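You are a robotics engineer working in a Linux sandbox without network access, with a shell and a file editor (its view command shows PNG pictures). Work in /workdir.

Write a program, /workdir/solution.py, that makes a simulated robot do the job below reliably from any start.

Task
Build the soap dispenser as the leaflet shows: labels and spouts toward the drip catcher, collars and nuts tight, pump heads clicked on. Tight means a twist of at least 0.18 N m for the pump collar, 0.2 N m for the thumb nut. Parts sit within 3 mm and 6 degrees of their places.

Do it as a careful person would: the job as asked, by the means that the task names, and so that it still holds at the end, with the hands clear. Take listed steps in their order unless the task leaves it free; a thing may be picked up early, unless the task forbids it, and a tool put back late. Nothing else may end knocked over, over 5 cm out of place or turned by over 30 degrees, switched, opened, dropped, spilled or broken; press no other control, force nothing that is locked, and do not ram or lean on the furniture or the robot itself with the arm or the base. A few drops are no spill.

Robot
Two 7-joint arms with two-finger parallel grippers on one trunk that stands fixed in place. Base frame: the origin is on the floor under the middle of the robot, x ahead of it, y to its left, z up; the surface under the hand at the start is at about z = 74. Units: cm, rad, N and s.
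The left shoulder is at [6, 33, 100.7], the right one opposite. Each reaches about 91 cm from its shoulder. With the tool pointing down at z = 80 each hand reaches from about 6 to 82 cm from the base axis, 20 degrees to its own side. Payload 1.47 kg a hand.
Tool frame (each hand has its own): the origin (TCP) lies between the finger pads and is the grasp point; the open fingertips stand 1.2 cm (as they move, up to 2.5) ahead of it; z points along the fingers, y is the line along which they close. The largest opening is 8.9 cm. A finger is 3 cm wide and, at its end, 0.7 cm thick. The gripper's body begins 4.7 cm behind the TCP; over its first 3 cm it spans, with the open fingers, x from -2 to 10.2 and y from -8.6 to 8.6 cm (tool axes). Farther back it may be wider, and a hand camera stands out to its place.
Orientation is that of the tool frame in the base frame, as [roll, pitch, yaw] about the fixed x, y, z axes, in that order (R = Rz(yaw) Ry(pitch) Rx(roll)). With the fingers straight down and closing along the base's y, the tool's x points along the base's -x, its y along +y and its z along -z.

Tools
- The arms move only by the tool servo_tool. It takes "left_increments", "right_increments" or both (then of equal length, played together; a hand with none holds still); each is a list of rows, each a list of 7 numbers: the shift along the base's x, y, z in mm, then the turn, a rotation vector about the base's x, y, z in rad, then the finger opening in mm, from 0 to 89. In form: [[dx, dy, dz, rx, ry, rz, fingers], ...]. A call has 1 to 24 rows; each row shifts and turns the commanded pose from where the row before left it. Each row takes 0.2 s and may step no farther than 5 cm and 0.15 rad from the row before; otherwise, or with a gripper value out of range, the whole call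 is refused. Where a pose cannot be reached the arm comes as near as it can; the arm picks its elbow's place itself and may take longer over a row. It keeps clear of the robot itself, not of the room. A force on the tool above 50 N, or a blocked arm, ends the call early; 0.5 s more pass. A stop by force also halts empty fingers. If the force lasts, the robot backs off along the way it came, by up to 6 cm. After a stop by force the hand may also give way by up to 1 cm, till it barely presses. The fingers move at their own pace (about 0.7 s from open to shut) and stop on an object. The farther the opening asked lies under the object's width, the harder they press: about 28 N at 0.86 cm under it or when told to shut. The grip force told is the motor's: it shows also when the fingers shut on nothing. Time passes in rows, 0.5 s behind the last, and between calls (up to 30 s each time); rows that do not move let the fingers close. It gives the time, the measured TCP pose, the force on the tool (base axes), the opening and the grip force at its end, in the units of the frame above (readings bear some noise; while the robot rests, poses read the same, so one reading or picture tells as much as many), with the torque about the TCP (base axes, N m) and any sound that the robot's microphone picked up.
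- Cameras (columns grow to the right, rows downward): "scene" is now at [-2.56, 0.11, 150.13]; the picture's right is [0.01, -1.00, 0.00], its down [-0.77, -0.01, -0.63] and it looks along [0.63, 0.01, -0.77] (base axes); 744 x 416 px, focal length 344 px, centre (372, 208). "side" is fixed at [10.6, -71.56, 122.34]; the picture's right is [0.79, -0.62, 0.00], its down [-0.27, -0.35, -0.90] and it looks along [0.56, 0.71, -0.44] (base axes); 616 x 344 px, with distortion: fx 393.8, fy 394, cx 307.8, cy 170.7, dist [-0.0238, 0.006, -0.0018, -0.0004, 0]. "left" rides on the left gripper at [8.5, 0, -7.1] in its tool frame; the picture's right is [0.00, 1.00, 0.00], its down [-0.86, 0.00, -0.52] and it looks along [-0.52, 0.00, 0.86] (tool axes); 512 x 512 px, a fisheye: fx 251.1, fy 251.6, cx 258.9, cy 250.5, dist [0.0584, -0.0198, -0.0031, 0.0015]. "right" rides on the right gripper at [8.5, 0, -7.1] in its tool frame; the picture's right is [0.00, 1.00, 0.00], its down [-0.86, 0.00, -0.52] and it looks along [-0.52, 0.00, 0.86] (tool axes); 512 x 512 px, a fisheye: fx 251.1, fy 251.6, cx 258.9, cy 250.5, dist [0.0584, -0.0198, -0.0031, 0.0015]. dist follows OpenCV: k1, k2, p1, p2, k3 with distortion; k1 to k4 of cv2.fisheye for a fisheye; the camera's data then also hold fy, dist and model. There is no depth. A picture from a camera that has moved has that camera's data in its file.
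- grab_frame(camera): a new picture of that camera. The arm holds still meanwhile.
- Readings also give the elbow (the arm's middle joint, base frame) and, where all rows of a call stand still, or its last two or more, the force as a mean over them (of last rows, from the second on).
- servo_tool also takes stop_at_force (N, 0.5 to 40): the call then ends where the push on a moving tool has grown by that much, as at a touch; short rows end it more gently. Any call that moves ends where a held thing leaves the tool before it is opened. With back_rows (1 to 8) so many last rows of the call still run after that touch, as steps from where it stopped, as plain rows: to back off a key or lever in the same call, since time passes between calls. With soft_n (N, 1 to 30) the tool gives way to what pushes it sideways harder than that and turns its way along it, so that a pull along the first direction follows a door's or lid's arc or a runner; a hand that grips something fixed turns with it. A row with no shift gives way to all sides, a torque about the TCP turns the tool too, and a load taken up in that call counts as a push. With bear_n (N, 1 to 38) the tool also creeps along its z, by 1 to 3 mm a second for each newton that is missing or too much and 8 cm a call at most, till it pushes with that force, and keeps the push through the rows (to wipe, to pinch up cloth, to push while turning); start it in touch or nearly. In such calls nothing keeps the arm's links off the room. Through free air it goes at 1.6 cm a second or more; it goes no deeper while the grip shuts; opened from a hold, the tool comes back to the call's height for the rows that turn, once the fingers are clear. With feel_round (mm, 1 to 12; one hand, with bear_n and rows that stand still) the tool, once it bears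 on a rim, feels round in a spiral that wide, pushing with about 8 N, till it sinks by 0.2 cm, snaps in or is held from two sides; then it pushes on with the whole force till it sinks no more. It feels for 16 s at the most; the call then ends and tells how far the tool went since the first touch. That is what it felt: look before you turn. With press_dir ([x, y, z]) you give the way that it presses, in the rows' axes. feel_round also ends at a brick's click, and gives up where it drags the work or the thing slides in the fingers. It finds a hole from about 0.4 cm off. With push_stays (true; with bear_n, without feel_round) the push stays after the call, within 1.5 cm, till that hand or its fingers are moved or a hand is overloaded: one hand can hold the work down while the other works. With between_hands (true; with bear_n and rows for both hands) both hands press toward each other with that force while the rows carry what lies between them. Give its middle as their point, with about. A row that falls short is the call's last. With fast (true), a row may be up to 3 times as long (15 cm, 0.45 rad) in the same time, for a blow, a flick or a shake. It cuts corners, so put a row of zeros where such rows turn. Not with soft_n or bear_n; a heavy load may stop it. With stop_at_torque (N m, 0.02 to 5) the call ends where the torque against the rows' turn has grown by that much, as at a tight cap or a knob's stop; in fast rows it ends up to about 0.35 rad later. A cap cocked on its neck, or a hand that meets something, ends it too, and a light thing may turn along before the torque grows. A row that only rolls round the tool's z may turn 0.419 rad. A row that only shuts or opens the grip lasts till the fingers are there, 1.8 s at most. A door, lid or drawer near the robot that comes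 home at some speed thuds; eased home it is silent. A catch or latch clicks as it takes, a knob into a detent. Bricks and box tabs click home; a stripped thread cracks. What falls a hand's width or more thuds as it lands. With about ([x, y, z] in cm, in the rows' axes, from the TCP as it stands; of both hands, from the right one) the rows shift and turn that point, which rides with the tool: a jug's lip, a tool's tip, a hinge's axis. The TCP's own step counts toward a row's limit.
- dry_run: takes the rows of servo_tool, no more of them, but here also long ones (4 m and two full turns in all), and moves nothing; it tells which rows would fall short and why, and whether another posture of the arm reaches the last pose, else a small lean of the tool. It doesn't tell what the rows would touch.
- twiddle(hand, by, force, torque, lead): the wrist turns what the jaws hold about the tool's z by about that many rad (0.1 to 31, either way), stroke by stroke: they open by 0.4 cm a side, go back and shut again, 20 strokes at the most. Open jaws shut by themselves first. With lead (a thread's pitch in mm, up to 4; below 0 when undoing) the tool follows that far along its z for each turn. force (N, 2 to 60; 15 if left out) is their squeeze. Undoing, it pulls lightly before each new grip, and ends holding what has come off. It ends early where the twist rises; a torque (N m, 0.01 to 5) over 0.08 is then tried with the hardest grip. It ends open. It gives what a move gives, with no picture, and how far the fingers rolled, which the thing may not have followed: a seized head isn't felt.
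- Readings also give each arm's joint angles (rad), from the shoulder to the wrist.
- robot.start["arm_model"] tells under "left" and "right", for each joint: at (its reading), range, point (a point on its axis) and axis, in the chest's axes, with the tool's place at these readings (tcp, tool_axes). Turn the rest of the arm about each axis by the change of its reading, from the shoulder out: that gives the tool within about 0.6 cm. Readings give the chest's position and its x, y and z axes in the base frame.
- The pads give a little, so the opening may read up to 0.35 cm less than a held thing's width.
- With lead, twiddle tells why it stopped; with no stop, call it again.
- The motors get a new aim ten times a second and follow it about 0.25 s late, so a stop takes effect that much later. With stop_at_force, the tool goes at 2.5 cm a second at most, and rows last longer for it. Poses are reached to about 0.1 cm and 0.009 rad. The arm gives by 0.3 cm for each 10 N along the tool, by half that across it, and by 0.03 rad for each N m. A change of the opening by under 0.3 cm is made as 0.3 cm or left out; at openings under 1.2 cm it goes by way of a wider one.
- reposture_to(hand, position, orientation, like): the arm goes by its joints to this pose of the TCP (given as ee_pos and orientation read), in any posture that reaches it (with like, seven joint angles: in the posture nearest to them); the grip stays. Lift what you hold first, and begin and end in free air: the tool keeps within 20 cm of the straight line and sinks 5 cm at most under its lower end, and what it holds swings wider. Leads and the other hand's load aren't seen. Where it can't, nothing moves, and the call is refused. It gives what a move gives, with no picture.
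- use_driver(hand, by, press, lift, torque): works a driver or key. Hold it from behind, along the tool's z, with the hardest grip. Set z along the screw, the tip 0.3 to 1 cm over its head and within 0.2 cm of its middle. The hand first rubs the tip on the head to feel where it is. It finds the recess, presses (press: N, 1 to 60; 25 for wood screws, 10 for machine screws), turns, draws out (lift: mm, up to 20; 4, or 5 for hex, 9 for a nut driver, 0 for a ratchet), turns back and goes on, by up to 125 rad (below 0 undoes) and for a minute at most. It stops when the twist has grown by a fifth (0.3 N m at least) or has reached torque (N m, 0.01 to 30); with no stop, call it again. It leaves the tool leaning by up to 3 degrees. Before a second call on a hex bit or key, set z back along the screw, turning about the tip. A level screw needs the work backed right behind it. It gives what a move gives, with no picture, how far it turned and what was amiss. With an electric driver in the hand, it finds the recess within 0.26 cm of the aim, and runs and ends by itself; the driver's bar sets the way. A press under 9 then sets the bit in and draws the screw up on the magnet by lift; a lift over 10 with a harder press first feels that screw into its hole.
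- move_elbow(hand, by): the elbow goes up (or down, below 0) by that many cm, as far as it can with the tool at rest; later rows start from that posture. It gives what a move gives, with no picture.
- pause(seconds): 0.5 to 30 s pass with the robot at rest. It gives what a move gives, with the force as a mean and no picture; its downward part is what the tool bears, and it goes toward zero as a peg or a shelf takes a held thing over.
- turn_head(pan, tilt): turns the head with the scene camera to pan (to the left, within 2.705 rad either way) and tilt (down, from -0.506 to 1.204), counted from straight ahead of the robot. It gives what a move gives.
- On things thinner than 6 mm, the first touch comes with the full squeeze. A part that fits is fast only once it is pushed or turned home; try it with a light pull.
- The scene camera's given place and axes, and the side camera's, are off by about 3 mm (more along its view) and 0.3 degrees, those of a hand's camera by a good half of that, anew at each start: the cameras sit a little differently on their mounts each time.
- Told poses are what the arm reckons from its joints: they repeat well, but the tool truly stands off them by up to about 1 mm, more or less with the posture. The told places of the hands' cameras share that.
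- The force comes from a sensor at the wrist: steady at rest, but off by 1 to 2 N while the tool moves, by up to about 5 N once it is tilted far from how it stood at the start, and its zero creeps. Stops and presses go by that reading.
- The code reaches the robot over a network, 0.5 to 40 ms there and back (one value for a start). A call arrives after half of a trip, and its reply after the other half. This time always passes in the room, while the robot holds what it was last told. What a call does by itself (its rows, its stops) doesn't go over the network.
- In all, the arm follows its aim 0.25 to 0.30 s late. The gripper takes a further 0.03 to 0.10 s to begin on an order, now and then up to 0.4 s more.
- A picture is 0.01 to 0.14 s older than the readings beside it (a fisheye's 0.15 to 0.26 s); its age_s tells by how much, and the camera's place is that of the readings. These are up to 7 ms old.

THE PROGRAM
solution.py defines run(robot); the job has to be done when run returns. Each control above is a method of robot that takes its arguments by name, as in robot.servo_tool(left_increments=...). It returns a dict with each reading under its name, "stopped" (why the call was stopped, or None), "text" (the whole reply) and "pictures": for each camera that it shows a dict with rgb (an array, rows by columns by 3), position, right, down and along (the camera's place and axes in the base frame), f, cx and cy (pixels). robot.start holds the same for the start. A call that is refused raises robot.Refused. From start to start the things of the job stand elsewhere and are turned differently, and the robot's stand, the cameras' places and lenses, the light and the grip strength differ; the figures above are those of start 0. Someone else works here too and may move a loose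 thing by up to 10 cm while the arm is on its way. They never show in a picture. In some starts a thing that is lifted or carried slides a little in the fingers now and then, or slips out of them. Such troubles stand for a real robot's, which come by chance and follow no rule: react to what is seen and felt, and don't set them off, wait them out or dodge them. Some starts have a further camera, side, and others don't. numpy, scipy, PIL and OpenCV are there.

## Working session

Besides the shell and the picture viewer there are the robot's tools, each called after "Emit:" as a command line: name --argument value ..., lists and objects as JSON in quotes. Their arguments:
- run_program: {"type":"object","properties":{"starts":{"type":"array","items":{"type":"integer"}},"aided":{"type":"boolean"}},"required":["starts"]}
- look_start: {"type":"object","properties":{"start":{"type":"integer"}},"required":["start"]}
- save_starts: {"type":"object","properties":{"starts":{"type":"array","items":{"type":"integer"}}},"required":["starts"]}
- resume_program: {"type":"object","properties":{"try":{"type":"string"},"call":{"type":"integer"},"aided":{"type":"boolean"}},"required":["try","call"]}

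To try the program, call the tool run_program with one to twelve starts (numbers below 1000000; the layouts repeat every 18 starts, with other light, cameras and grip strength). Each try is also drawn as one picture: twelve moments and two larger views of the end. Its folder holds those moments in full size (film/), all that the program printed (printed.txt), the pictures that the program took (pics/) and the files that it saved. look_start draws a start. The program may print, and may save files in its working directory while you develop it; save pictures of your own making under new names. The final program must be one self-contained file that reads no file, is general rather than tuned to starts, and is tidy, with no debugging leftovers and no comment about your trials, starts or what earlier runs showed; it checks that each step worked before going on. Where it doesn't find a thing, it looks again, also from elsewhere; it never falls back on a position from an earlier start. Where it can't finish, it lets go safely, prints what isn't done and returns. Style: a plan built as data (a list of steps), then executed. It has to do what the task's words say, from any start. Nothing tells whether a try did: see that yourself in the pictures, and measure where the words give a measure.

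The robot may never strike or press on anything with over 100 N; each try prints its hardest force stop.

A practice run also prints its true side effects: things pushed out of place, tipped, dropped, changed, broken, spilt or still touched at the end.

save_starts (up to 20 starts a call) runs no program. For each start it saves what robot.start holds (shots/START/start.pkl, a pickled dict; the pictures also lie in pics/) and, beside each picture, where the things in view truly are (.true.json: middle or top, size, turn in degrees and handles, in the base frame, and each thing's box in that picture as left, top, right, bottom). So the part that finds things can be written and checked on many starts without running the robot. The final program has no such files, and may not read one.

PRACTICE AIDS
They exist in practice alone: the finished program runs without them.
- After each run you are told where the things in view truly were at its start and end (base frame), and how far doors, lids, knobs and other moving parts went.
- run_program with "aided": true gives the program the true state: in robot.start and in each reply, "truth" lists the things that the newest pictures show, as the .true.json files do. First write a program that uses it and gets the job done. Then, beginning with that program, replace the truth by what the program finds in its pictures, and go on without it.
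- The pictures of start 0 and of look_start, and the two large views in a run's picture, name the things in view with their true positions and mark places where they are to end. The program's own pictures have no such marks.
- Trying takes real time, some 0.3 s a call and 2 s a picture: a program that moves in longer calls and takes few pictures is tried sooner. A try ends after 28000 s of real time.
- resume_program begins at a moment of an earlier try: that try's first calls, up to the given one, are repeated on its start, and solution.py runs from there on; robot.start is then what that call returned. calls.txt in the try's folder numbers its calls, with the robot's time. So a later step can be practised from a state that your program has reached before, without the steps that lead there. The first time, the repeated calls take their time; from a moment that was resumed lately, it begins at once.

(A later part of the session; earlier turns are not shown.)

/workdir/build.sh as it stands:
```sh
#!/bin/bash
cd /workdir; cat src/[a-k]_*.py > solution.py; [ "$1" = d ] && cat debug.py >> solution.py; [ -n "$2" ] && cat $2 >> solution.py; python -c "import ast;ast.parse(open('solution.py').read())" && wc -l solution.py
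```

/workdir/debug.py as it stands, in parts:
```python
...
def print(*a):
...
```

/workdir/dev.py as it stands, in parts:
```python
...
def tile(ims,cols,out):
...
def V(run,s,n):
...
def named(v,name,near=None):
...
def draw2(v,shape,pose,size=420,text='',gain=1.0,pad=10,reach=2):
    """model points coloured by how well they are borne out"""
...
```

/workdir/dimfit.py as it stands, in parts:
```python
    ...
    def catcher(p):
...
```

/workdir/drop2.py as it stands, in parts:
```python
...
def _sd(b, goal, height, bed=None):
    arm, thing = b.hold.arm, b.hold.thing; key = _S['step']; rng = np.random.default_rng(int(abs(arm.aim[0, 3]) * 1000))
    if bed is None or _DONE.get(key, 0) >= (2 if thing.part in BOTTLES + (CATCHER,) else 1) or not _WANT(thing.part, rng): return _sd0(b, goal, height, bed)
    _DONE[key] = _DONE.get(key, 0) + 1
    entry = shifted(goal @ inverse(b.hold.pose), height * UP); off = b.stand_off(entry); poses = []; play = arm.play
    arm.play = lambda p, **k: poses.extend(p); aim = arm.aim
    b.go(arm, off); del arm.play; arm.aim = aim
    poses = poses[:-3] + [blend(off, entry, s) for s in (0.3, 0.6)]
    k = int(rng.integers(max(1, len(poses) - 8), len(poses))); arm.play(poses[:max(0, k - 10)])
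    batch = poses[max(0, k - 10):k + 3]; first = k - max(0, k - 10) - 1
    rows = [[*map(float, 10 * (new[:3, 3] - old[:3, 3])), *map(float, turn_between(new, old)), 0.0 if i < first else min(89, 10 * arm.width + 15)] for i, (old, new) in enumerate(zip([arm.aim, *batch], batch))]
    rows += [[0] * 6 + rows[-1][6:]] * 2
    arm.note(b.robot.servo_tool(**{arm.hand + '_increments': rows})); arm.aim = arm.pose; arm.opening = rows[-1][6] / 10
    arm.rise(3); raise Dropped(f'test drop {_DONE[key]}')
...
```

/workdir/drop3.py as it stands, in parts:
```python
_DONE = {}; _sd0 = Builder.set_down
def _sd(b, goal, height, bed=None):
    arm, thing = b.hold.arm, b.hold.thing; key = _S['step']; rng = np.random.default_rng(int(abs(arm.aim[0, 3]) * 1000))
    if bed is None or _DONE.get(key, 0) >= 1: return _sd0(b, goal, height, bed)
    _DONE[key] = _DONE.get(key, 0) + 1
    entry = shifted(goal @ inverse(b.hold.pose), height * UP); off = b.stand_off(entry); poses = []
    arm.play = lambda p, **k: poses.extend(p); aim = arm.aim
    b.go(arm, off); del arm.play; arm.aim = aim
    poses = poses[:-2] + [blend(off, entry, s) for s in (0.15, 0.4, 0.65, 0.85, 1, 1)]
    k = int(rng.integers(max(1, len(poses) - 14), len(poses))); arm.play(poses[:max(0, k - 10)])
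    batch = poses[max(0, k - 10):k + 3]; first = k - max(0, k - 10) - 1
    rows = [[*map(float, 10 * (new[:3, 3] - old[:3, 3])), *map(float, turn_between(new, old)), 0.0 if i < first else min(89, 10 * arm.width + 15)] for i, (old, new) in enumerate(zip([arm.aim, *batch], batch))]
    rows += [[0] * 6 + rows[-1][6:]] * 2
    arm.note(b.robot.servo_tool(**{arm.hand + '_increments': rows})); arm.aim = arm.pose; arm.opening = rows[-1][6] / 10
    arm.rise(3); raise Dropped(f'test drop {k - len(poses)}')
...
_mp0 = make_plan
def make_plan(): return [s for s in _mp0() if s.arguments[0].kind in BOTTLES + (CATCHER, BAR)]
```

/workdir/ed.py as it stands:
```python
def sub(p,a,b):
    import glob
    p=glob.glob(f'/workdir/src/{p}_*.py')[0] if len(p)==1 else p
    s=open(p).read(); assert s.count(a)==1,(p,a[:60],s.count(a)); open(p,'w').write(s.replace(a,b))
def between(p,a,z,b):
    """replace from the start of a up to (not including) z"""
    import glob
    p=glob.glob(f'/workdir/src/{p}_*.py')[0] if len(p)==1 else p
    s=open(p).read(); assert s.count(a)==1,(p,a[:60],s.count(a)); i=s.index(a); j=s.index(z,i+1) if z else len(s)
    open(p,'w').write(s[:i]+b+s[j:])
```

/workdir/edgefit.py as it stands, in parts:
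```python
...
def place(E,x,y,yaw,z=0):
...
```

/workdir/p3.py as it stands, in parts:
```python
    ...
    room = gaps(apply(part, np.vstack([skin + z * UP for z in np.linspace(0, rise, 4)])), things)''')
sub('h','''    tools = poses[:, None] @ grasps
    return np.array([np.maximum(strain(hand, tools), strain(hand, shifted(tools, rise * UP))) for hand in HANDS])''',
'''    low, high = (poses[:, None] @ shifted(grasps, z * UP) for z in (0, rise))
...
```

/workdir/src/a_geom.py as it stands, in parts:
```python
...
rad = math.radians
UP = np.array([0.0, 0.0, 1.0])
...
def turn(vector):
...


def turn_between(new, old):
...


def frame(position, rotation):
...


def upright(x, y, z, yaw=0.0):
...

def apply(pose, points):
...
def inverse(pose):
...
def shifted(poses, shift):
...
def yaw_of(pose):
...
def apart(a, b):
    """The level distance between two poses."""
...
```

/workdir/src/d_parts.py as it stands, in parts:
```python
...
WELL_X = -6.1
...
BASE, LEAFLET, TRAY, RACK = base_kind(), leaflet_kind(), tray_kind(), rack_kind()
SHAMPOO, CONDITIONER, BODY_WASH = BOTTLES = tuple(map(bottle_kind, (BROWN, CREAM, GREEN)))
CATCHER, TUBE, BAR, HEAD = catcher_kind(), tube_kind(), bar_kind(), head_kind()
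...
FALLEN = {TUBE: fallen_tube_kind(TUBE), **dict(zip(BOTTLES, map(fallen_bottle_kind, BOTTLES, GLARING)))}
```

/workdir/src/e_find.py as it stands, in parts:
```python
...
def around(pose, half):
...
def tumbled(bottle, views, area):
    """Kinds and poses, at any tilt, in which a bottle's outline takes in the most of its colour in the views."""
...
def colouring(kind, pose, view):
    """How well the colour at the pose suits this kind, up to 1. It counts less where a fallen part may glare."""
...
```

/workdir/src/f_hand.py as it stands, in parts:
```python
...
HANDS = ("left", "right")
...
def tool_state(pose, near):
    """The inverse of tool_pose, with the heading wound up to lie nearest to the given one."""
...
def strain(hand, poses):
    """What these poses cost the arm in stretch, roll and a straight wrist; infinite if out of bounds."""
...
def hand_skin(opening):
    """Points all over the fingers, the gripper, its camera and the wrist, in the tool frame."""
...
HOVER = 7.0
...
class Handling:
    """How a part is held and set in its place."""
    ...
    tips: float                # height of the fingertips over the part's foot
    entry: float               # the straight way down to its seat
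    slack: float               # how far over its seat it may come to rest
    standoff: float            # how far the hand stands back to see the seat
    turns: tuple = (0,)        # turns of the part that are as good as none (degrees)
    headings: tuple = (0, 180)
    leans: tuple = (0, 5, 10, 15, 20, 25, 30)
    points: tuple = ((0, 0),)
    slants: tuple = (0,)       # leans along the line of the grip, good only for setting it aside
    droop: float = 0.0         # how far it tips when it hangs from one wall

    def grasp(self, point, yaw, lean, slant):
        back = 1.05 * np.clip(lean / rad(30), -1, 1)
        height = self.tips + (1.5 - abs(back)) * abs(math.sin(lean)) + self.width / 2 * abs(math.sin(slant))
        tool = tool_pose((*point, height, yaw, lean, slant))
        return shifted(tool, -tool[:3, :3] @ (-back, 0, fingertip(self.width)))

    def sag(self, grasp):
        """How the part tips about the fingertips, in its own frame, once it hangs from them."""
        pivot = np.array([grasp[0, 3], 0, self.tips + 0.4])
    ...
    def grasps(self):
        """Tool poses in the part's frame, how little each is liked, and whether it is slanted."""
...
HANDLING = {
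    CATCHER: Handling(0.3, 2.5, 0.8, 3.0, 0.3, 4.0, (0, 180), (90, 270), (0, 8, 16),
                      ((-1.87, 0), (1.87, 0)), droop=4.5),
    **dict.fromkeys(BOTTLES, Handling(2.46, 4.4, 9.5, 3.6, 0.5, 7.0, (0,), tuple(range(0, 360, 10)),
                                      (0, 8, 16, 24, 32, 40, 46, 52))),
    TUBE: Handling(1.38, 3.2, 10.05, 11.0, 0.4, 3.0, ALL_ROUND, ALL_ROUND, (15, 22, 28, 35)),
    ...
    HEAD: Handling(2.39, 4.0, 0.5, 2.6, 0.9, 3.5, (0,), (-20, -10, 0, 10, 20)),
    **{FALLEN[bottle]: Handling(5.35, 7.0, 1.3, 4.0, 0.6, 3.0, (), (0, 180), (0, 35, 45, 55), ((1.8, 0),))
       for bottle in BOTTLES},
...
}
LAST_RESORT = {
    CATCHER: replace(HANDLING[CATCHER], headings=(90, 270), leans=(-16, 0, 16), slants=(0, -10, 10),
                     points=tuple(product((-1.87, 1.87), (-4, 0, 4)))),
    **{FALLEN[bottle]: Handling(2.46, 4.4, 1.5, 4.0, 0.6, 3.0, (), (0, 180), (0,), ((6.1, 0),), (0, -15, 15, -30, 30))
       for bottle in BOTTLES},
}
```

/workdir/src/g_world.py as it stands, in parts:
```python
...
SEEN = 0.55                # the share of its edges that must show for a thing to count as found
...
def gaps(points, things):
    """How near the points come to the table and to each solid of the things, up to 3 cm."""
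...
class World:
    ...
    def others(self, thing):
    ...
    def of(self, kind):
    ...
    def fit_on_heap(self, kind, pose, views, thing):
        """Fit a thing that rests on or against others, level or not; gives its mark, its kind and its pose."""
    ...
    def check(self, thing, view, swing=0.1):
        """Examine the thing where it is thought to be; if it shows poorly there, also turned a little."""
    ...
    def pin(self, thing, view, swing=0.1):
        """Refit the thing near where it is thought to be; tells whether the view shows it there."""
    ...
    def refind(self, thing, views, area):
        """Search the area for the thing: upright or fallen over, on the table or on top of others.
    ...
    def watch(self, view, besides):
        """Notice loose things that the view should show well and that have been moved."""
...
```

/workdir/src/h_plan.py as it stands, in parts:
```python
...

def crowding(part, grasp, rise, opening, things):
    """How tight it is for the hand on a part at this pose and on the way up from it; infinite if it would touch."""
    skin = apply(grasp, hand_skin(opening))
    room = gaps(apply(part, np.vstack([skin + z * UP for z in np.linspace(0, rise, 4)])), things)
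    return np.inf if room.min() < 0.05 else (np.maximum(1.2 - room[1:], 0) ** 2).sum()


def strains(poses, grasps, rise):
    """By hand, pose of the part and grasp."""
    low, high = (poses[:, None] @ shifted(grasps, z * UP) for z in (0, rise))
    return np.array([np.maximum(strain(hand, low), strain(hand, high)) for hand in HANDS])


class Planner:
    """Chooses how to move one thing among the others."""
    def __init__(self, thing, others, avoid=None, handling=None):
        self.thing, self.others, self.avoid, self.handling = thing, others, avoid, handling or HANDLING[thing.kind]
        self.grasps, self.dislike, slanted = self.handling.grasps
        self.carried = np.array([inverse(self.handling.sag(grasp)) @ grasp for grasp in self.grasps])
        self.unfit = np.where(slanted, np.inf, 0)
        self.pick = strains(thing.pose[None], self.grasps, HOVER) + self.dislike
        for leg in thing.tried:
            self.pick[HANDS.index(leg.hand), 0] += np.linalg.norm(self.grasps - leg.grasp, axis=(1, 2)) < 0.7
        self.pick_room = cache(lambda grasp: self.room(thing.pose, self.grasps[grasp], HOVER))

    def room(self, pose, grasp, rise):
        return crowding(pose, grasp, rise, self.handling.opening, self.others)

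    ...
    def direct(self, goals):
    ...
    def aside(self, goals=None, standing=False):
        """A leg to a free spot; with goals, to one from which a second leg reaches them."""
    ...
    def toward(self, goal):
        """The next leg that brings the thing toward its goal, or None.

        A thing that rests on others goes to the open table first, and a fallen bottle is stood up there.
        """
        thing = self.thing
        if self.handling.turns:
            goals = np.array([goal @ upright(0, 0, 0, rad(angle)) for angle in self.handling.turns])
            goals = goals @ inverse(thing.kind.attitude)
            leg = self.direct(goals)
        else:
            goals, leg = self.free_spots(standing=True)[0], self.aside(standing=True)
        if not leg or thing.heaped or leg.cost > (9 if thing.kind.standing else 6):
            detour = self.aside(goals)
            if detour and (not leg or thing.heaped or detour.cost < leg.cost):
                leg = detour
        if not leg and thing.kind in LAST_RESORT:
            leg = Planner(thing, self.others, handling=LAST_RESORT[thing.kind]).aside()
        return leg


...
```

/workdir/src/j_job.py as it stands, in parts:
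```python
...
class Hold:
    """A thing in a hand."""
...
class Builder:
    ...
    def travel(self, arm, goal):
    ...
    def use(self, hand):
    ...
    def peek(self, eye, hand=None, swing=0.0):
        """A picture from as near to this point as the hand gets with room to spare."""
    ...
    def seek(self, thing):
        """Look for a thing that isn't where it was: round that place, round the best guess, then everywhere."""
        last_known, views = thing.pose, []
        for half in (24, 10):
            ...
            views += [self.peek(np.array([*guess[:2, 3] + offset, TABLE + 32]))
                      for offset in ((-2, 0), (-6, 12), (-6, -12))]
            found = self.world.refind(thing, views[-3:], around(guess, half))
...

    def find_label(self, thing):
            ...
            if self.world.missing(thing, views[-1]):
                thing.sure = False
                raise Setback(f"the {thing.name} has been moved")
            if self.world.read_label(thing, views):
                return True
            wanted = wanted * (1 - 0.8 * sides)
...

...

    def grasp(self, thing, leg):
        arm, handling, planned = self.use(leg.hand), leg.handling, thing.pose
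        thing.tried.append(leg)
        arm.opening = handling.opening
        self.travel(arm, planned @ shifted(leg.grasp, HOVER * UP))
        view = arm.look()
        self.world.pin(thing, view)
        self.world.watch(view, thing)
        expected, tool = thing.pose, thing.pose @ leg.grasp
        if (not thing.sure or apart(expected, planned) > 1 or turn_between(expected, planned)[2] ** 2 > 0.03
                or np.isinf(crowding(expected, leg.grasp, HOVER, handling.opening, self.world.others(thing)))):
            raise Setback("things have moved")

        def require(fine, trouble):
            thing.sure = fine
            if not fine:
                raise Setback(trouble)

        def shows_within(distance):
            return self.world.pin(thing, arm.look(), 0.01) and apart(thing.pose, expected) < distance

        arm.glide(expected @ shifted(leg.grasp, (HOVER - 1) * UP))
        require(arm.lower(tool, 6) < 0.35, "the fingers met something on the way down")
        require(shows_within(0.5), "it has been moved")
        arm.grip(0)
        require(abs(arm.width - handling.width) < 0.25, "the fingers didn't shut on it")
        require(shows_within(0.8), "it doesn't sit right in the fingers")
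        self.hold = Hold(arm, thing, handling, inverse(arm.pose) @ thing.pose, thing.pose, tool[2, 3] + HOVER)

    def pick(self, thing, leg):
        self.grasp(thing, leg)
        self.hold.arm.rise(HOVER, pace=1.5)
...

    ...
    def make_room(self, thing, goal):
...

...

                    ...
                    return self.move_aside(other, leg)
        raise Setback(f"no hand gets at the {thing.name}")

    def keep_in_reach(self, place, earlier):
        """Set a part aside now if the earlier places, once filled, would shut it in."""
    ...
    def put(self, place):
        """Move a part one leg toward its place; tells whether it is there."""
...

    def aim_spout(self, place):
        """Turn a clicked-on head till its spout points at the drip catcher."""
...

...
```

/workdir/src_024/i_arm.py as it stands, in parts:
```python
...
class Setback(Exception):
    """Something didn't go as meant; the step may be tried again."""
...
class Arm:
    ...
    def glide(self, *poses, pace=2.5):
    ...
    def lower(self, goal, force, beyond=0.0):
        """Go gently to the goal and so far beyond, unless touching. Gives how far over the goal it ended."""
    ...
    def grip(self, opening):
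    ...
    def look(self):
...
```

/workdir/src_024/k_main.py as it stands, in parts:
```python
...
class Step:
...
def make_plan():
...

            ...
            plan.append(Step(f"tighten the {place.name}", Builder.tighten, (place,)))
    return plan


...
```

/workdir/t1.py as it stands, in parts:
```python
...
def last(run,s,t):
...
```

```bash
cd /workdir; cat > p4.py <<'E'
from ed import *
between('h','''def crowding(''','''    return np.inf if room''','''def way_out(tool):
    """The direction along the finger pads that is nearest to straight up."""
    way = UP - tool[2, 1] * tool[:3, 1]
    return way / np.linalg.norm(way)


def crowding(tool, rise, opening, things):
    """How tight it is for the hand at this pose and on the way up from it; infinite if it would touch."""
    skin = apply(tool, hand_skin(opening))
    room = gaps(np.vstack([skin + z * way_out(tool) for z in np.linspace(0, rise, 4)]), things)
''')
sub('h','''    low, high = (poses[:, None] @ shifted(grasps, z * UP) for z in (0, rise))
    return np.array([np.maximum(strain(hand, low), strain(hand, high)) for hand in HANDS])''','''    tools = poses[:, None] @ grasps
    return np.array([np.maximum(strain(hand, tools), strain(hand, shifted(tools, rise * UP))) for hand in HANDS])''')
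sub('h','return crowding(pose, grasp, rise,','return crowding(pose @ grasp, rise,')
sub('h','self.unfit = np.where(slanted, np.inf, 0)','self.unfit = np.where(slanted & (not self.handling.rough), np.inf, 0)')
sub('h','''        if not leg and thing.kind in LAST_RESORT:
            leg = Planner(thing, self.others, handling=LAST_RESORT[thing.kind]).aside()
        return leg
''','''        for handling in LAST_RESORTS.get(thing.kind, ()):
            planner = Planner(thing, self.others, handling=handling)
            leg = leg or (handling.turns and planner.direct(goals)) or planner.aside()
        return leg
''')
between('f','LAST_RESORT = {',None,'''LAST_RESORTS = {
    CATCHER: (replace(HANDLING[CATCHER], leans=(0, 16), slants=(-12, 12, -18, 18), droop=0, slack=0.5, rough=True),),
    **dict.fromkeys((FALLEN[bottle] for bottle in BOTTLES), (
        Handling(5.35, 7.0, 2.4, 4.0, 0.6, 3.0, (), (0, 180), (0, 15, 30, 45), ((-3.2, 0), (-1, 0), (2.5, 0)),
                 rough=True),
        Handling(2.46, 4.4, 1.5, 4.0, 0.6, 3.0, (), (0, 180), (0,), ((6.1, 0),), (0, -15, 15, -30, 30),
                 rough=True))),
}
''')
sub('f','Handling(5.35, 7.0, 1.3, 4.0, 0.6, 3.0, (), (0, 180), (0, 35, 45, 55), ((1.8, 0),))','Handling(5.35, 7.0, 1.5, 4.0, 0.6, 3.0, (), (0, 180), (0, 35, 45, 55), ((1.0, 0),))')
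sub('f','''hangs from one wall
''','''hangs from one wall
    rough: bool = False        # the part shifts as the fingers shut, so that its pose in them is known only roughly
''')
sub('f','''    slants: tuple = (0,)       # leans along the line of the grip, good only for setting it aside''','''    slants: tuple = (0,)       # leans along the line of the grip, which tip the part''')
between('j','''    def grasp(self''','''    def pick(''','''    def grasp(self, thing, leg):
        arm, handling, planned = self.use(leg.hand), leg.handling, thing.pose
        rough, way = handling.rough or thing.pose[2, 2] < 0.99, way_out(planned @ leg.grasp)
        thing.tried.append(leg)
        arm.opening = handling.opening
        self.travel(arm, shifted(planned @ leg.grasp, HOVER * way))
        view = arm.look()
        self.world.pin(thing, view)
        self.world.watch(view, thing)
        expected, tool = thing.pose, thing.pose @ leg.grasp
        if (not thing.sure or apart(expected, planned) > 1 or turn_between(expected, planned)[2] ** 2 > 0.03
                or np.isinf(crowding(tool, HOVER, handling.opening, self.world.others(thing)))):
            raise Setback("things have moved")

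        def require(fine, trouble):
            thing.sure = fine
            if not fine:
                raise Setback(trouble)

        def shows_within(distance):
            return rough or (self.world.pin(thing, arm.look(), 0.01) and apart(thing.pose, expected) < distance)

        arm.glide(shifted(tool, (HOVER - 1) * way))
        require(arm.lower(tool, 6) < 0.35, "the fingers met something on the way down")
        require(shows_within(0.5), "it has been moved")
        arm.grip(0)
        require(abs(arm.width - handling.width) < 0.25 + 0.1 * handling.width * rough, "the fingers didn't shut on it")
        require(shows_within(0.8), "it doesn't sit right in the fingers")
        self.hold = Hold(arm, thing, handling, inverse(arm.pose) @ thing.pose, thing.pose, tool[2, 3] + HOVER)

''')
sub('j','((-2, 0), (-6, 12), (-6, -12))]','((6, 0), (-8, 12), (-8, -12))]')
sub('j','''        raise Setback(f"no hand gets at the {thing.name}")

    def keep''','''        thing.sure = False
        raise Setback(f"no hand gets at the {thing.name}")

    def keep''')
sub('j','''    def aim_spout(''','''    def recheck(self, place):
        """See that a part which lies loosely in its seat hasn't been jolted out of it, else put it back."""
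        if place not in self.built:
            self.put(place)
            return False
        thing, goal = self.built[place], self.goal(place)
        for offset in ((-8, 0, 22), (-6, 7, 22)):
            mark, _, pose = self.world.check(thing, self.peek(goal[:3, 3] + offset))
            if mark > SEEN and apart(pose, goal) < 0.35:
                return True
        del self.built[place]
        thing.loose, thing.sure = True, False
        raise Setback(f"the {place.name} has left its seat")

    def aim_spout(''')
sub('k','''    return plan
''','''        if place is bottles[-1]:
            plan.append(Step(f"see that the {catcher.name} is still seated", Builder.recheck, (catcher,)))
    return plan
''')
E
python p4.py; cat > t5.py <<'E'
from dev import *
from t1 import last
for s,t,name in [(10,331,'shampoo'),(9,548,'cond'),(0,736,'wash'),(13,684,'wash')]:
    v=V(25,s,last(25,s,t)); w=v.world; th=named(v,name); base=w.of(BASE)[0]; n=last(25,s,t)
    th.sure=False; w.refind(th,[V(25,s,k) for k in (n-2,n-1,n)],around(th.pose,10)); t0=time.time()
    l=Planner(th,w.others(th)).toward(base.pose@upright(0,0,1.2)); print(s,th.sure,th.pose[:3,3],l and (round(l.cost,1),l.hand,l.handling.width,l.grasp[:3,3],np.degrees(tool_state(th.pose@l.grasp,0)[3:]).round()),round(time.time()-t0,1))
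n=last(25,17,879); v=V(25,17,n); w=v.world; th=named(v,'catcher'); base=w.of(BASE)[0]
print(th.pose[:3,3]); th.loose=True; th.pose=shifted(th.pose,(0.9,0,0.4))
l=Planner(th,w.others(th)).toward(base.pose@upright(WELL_X,0,1.2)); print(l and (round(l.cost,1),l.hand,l.last,l.grasp[:3,3],np.degrees(tool_state(th.pose@l.grasp,0)[3:]).round()))
E
python t5.py
```

```text
10 True [62.957 12.059 77.126] (np.float64(3.0), 'left', 5.35, array([-3.264,  0.   ,  4.919]), array([-0., -0.,  0.])) 3.4
9 False [67.922  0.075 77.08 ] None 3.0
0 True [67.85  -6.964 77.123] None 3.2
13 True [70.858 -1.401 76.183] (np.float64(7.8), 'right', 5.35, array([0.595, 0.   , 4.167]), array([ 5., 10., -1.])) 1.9
[63.813  0.039 75.2  ]
(np.float64(10.8), 'left', True, array([-2.627,  0.   ,  3.175]), array([-90.,   0.,  18.]))
```

```bash
cd /workdir; cat > t5.py <<'E'
from dev import *
from t1 import last
s,t,name=0,736,'wash'
n=last(25,s,t); v=V(25,s,n); w=v.world; th=named(v,name); th.pose=frame((67.85,-6.93,77.16),turn((0,rad(15),0)))
H=LAST_RESORTS[th.kind][0]; P=Planner(th,w.others(th),handling=H)
for i,g in enumerate(P.grasps[:8]):
    tool=th.pose@g; sk=apply(tool,hand_skin(7.0)); o=w.others(th)
    gs=[(x.name,round(gaps(np.vstack([sk+z*UP for z in np.linspace(0,7,4)]),[x])[1:].min(),2)) for x in o]
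    print(tool[:3,3],np.degrees(tool_state(tool,0)[3:]).round(),P.pick[:,0,i],[x for x in gs if x[1]<.5])
s,t,name=9,548,'cond'
n=last(25,s,t); vs=[V(25,s,k) for k in (n-2,n-1,n)]; w=vs[-1].world; th=named(vs[-1],name); th.sure=False
R=sorted([w.fit_on_heap(k,p,vs,th) for k,p in tumbled(th.part,vs,around(th.pose,10))],key=lambda r:-r[0])
for m,k,p in R[:5]: print(round(m,2),p[:3,3],round(math.degrees(yaw_of(p))),round(math.degrees(math.acos(p[2,2]))),[round(colouring(k,p,v),2) for v in vs])
tile([draw2(v,R[0][1].shape,R[0][2],300,pad=20) for v in vs],3,'v/a.png')
E
python t5.py
```

```text
Traceback (most recent call last):
  File "/workdir/t5.py", line 5, in <module>
    H=LAST_RESORTS[th.kind][0]; P=Planner(th,w.others(th),handling=H)
      ~~~~~~~~~~~~^^^^^^^^^
KeyError: Kind(shape=Shape(solids=(Pebble(half_x=2.67, half_y=2.67, corner=0.38, foot=0.12, top=9.2, x=0.0, y=0.0), Prism(half_x=1.25, half_y=1.25, corner=1.25, foot=9.2, top=10.95, x=0.0, y=0.0)), rims=(array([[ 1.25 ,  0.   , 10.95 ,  0.   ,  1.   ,  0.   ,  0.   ],
       [ 1.211,  0.311, 10.95 , -0.249,  0.969,  0.   ,  0.   ],
       [ 1.095,  0.602, 10.95 , -0.482,  0.876,  0.   ,  0.   ],
       [ 0.911,  0.856, 10.95 , -0.685,  0.729,  0.   ,  0.   ],
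       [ 0.67 ,  1.055, 10.95 , -0.844,  0.536,  0.   ,  0.   ],
       [ 0.386,  1.189, 10.95 , -0.951,  0.309,  0.   ,  0.   ],
       [ 0.078,  1.248, 10.95 , -0.998,  0.063,  0.   ,  0.   ],
       [-0.234,  1.228, 10.95 , -0.982, -0.187,  0.   ,  0.   ],
       [-0.532,  1.131, 10.95 , -0.905, -0.426,  0.   ,  0.   ],
       [-0.797,  0.963, 10.95 , -0.771, -0.637,  0.   ,  0.   ],
       [-1.011,  0.735, 10.95 , -0.588, -0.809,  0.   ,  0.   ],
       [-1.162,  0.46 , 10.95 , -0.368, -0.93 ,  0.   ,  0.   ],
       [-1.24 ,  0.157, 10.95 , -0.125, -0.992,  0.   ,  0.   ],
       [-1.24 , -0.157, 10.95 ,  0.125, -0.992,  0.   ,  0.   ],
       [-1.162, -0.46 , 10.95 ,  0.368, -0.93 ,  0.   ,  0.   ],
       [-1.011, -0.735, 10.95 ,  0.588, -0.809,  0.   ,  0.   ],
       [-0.797, -0.963, 10.95 ,  0.771, -0.637,  0.   ,  0.   ],
       [-0.532, -1.131, 10.95 ,  0.905, -0.426,  0.   ,  0.   ],
       [-0.234, -1.228, 10.95 ,  0.982, -0.187,  0.   ,  0.   ],
       [ 0.078, -1.248, 10.95 ,  0.998,  0.063,  0.   ,  0.   ],
       [ 0.386, -1.189, 10.95 ,  0.951,  0.309,  0.   ,  0.   ],
       [ 0.67 , -1.055, 10.95 ,  0.844,  0.536,  0.   ,  0.   ],
       [ 0.911, -0.856, 10.95 ,  0.685,  0.729,  0.   ,  0.   ],
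       [ 1.095, -0.602, 10.95 ,  0.482,  0.876,  0.   ,  0.   ],
       [ 1.211, -0.311, 10.95 ,  0.249,  0.969,  0.   ,  0.   ]]), array([[ 0.63 ,  0.   , 10.95 ,  0.   ,  1.   ,  0.   , -1.   ],
       [ 0.587,  0.228, 10.95 , -0.361,  0.932,  0.   , -1.   ],
       [ 0.466,  0.424, 10.95 , -0.674,  0.739,  0.   , -1.   ],
       [ 0.281,  0.564, 10.95 , -0.895,  0.446,  0.   , -1.   ],
       [ 0.058,  0.627, 10.95 , -0.996,  0.092,  0.   , -1.   ],
       [-0.172,  0.606, 10.95 , -0.962, -0.274,  0.   , -1.   ],
       [-0.38 ,  0.503, 10.95 , -0.798, -0.603,  0.   , -1.   ],
       [-0.536,  0.332, 10.95 , -0.526, -0.85 ,  0.   , -1.   ],
       [-0.619,  0.116, 10.95 , -0.184, -0.983,  0.   , -1.   ],
       [-0.619, -0.116, 10.95 ,  0.184, -0.983,  0.   , -1.   ],
       [-0.536, -0.332, 10.95 ,  0.526, -0.85 ,  0.   , -1.   ],
       [-0.38 , -0.503, 10.95 ,  0.798, -0.603,  0.   , -1.   ],
       [-0.172, -0.606, 10.95 ,  0.962, -0.274,  0.   , -1.   ],
       [ 0.058, -0.627, 10.95 ,  0.996,  0.092,  0.   , -1.   ],
       [ 0.281, -0.564, 10.95 ,  0.895,  0.446,  0.   , -1.   ],
       [ 0.466, -0.424, 10.95 ,  0.674,  0.739,  0.   , -1.   ],
       [ 0.587, -0.228, 10.95 ,  0.361,  0.932,  0.   , -1.   ]])), outlined=(0, 1), opaque=True, soft_rims=(array([[ 2.67 , -1.99 ,  9.   ,  0.   ,  1.   ,  0.   ,  0.   ],
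       [ 2.67 , -1.194,  9.   ,  0.   ,  1.   ,  0.   ,  0.   ],
       [ 2.67 , -0.398,  9.   ,  0.   ,  1.   ,  0.   ,  0.   ],
       [ 2.67 ,  0.398,  9.   ,  0.   ,  1.   ,  0.   ,  0.   ],
       [ 2.67 ,  1.194,  9.   ,  0.   ,  1.   ,  0.   ,  0.   ],
       [ 2.67 ,  1.99 ,  9.   ,  0.   ,  1.   ,  0.   ,  0.   ],
       [ 1.99 ,  2.67 ,  9.   , -1.   ,  0.   ,  0.   ,  0.   ],
       [ 1.194,  2.67 ,  9.   , -1.   ,  0.   ,  0.   ,  0.   ],
       [ 0.398,  2.67 ,  9.   , -1.   ,  0.   ,  0.   ,  0.   ],
       [-0.398,  2.67 ,  9.   , -1.   ,  0.   ,  0.   ,  0.   ],
       [-1.194,  2.67 ,  9.   , -1.   ,  0.   ,  0.   ,  0.   ],
       [-1.99 ,  2.67 ,  9.   , -1.   ,  0.   ,  0.   ,  0.   ],
       [-2.67 ,  1.99 ,  9.   , -0.   , -1.   ,  0.   ,  0.   ],
       [-2.67 ,  1.194,  9.   , -0.   , -1.   ,  0.   ,  0.   ],
       [-2.67 ,  0.398,  9.   , -0.   , -1.   ,  0.   ,  0.   ],
       [-2.67 , -0.398,  9.   , -0.   , -1.   ,  0.   ,  0.   ],
       [-2.67 , -1.194,  9.   , -0.   , -1.   ,  0.   ,  0.   ],
       [-2.67 , -1.99 ,  9.   , -0.   , -1.   ,  0.   ,  0.   ],
       [-1.99 , -2.67 ,  9.   ,  1.   , -0.   ,  0.   ,  0.   ],
       [-1.194, -2.67 ,  9.   ,  1.   , -0.   ,  0.   ,  0.   ],
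       [-0.398, -2.67 ,  9.   ,  1.   , -0.   ,  0.   ,  0.   ],
       [ 0.398, -2.67 ,  9.   ,  1.   , -0.   ,  0.   ,  0.   ],
       [ 1.194, -2.67 ,  9.   ,  1.   , -0.   ,  0.   ,  0.   ],
       [ 1.99 , -2.67 ,  9.   ,  1.   , -0.   ,  0.   ,  0.   ]]),)), tint=Tint(light=(-1.1, -0.1), red=(-0.7, -0.35), blue=(-0.1, 0.15)), face=array([[ 2.1 , -1.8 ,  9.2 ],
       [ 2.1 , -1.08,  9.2 ],
       [ 2.1 , -0.36,  9.2 ],
       [ 2.1 ,  0.36,  9.2 ],
       [ 2.1 ,  1.08,  9.2 ],
       [ 2.1 ,  1.8 ,  9.2 ],
       [ 1.8 ,  2.1 ,  9.2 ],
       [ 1.08,  2.1 ,  9.2 ],
       [ 0.36,  2.1 ,  9.2 ],
       [-0.36,  2.1 ,  9.2 ],
       [-1.08,  2.1 ,  9.2 ],
       [-1.8 ,  2.1 ,  9.2 ],
       [-2.1 ,  1.8 ,  9.2 ],
       [-2.1 ,  1.08,  9.2 ],
       [-2.1 ,  0.36,  9.2 ],
       [-2.1 , -0.36,  9.2 ],
       [-2.1 , -1.08,  9.2 ],
       [-2.1 , -1.8 ,  9.2 ],
       [-1.8 , -2.1 ,  9.2 ],
       [-1.08, -2.1 ,  9.2 ],
       [-0.36, -2.1 ,  9.2 ],
       [ 0.36, -2.1 ,  9.2 ],
       [ 1.08, -2.1 ,  9.2 ],
       [ 1.8 , -2.1 ,  9.2 ]]), beside=array([[ 3.5  , -3.2  ,  9.2  ],
       [ 3.5  , -2.286,  9.2  ],
       [ 3.5  , -1.371,  9.2  ],
       [ 3.5  , -0.457,  9.2  ],
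       [ 3.5  ,  0.457,  9.2  ],
       [ 3.5  ,  1.371,  9.2  ],
       [ 3.5  ,  2.286,  9.2  ],
       [ 3.5  ,  3.2  ,  9.2  ],
       [ 3.2  ,  3.5  ,  9.2  ],
       [ 2.286,  3.5  ,  9.2  ],
       [ 1.371,  3.5  ,  9.2  ],
       [ 0.457,  3.5  ,  9.2  ],
       [-0.457,  3.5  ,  9.2  ],
       [-1.371,  3.5  ,  9.2  ],
       [-2.286,  3.5  ,  9.2  ],
       [-3.2  ,  3.5  ,  9.2  ],
       [-3.5  ,  3.2  ,  9.2  ],
       [-3.5  ,  2.286,  9.2  ],
       [-3.5  ,  1.371,  9.2  ],
       [-3.5  ,  0.457,  9.2  ],
       [-3.5  , -0.457,  9.2  ],
       [-3.5  , -1.371,  9.2  ],
       [-3.5  , -2.286,  9.2  ],
       [-3.5  , -3.2  ,  9.2  ],
       [-3.2  , -3.5  ,  9.2  ],
       [-2.286, -3.5  ,  9.2  ],
       [-1.371, -3.5  ,  9.2  ],
       [-0.457, -3.5  ,  9.2  ],
       [ 0.457, -3.5  ,  9.2  ],
       [ 1.371, -3.5  ,  9.2  ],
       [ 2.286, -3.5  ,  9.2  ],
       [ 3.2  , -3.5  ,  9.2  ]]), period=1.5707963267948966, cell=0.3, standing=None)
```

View /workdir/v/a.png

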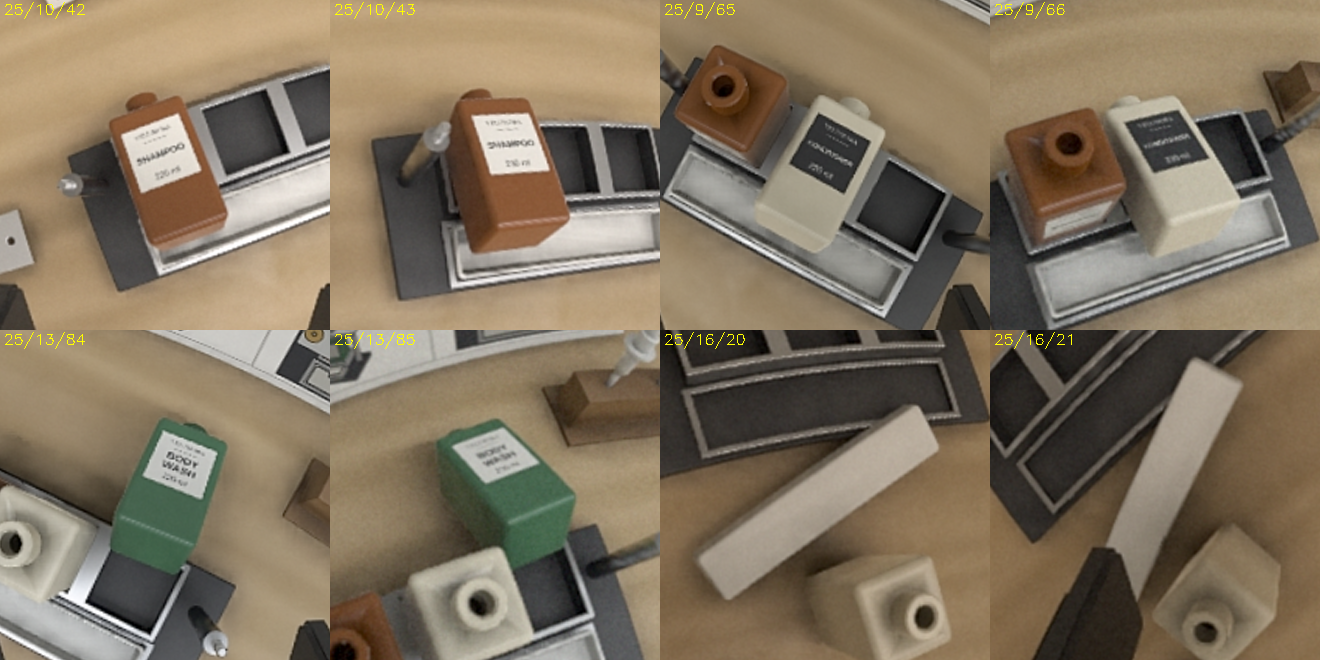

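```bash
cd /workdir; echo "Kind.__repr__=lambda k:'Kind'" >> dev.py; cat > t5.py <<'E'
from dev import *
v=V(25,0,90); w=v.world; th=named(v,'wash'); th.kind=FALLEN[BODY_WASH]; th.pose=frame((67.85,-6.93,77.16),turn((0,rad(15),0)))
H=LAST_RESORTS[th.kind][0]; P=Planner(th,w.others(th),handling=H)
for i,g in enumerate(P.grasps[:4]):
    tool=th.pose@g; sk=apply(tool,hand_skin(7.0)); o=w.others(th)
    gs=[(x.name,round(float(gaps(np.vstack([sk+z*UP for z in np.linspace(0,7,4)]),[x])[1:].min()),2)) for x in o]
    print(tool[:3,3],np.degrees(tool_state(tool,0)[3:]).round(),P.pick[:,0,i],[x for x in gs if x[1]<.5])
E
python t5.py 2>&1 | tail -5 | cut -c1-200
```

```text
[65.951 -6.93  82.437] [  0. -15.   0.] [inf inf] [('base', 0.48), ('conditioner', -0.39)]
[65.971 -6.93  82.756] [ 0. -0.  0.] [  inf 0.211] [('conditioner', -0.05)]
[65.882 -6.93  82.926] [ 0. 15.  0.] [0.773 0.701] [('conditioner', -0.11)]
[65.269 -6.93  83.049] [ 0. 30.  0.] [1.944 2.094] [('conditioner', -0.06)]
```

```bash
cd /workdir; python - <<'E'
from ed import *
sub('f','((-3.2, 0), (-1, 0), (2.5, 0))','((-3.9, 0), (-2, 0), (0, 0), (2.5, 0))')
s=open('drop3.py').read()
s=s.replace("    if bed is None or","""    if thing.kind is CATCHER and bed and not _DONE.get('c'):
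        _DONE['c'] = 1; d = rng.choice([0.8, -0.8]); print('  offset', d); return _sd0(b, shifted(goal, (d, 0, 0.6)), height)
    if thing.kind is CATCHER or bed is None or""").replace("len(poses) - 14), len(poses)))","len(poses) - 11), len(poses) - 4))").replace("BOTTLES + (CATCHER, BAR)","BOTTLES + (CATCHER,)")
s+='''
_cf0 = Builder.confirm
Builder.confirm = lambda b, th, v: th.pose if th.kind is CATCHER and _S['step'].startswith('put the drip') else _cf0(b, th, v)
'''
open('drop4.py','w').write(s)
E
python t5.py 2>&1 | tail -5 | cut -c1-200; ./build.sh d drop4.py
```

```text
[65.275 -6.93  82.618] [  0. -15.   0.] [inf inf] [('conditioner', 0.13)]
[65.294 -6.93  82.937] [ 0. -0.  0.] [  inf 0.212] [('conditioner', 0.45)]
[65.206 -6.93  83.107] [ 0. 15.  0.] [0.778 0.704] [('conditioner', 0.17)]
[64.593 -6.93  83.23 ] [ 0. 30.  0.] [1.962 2.124] [('conditioner', 0.43)]
2142 solution.py
```

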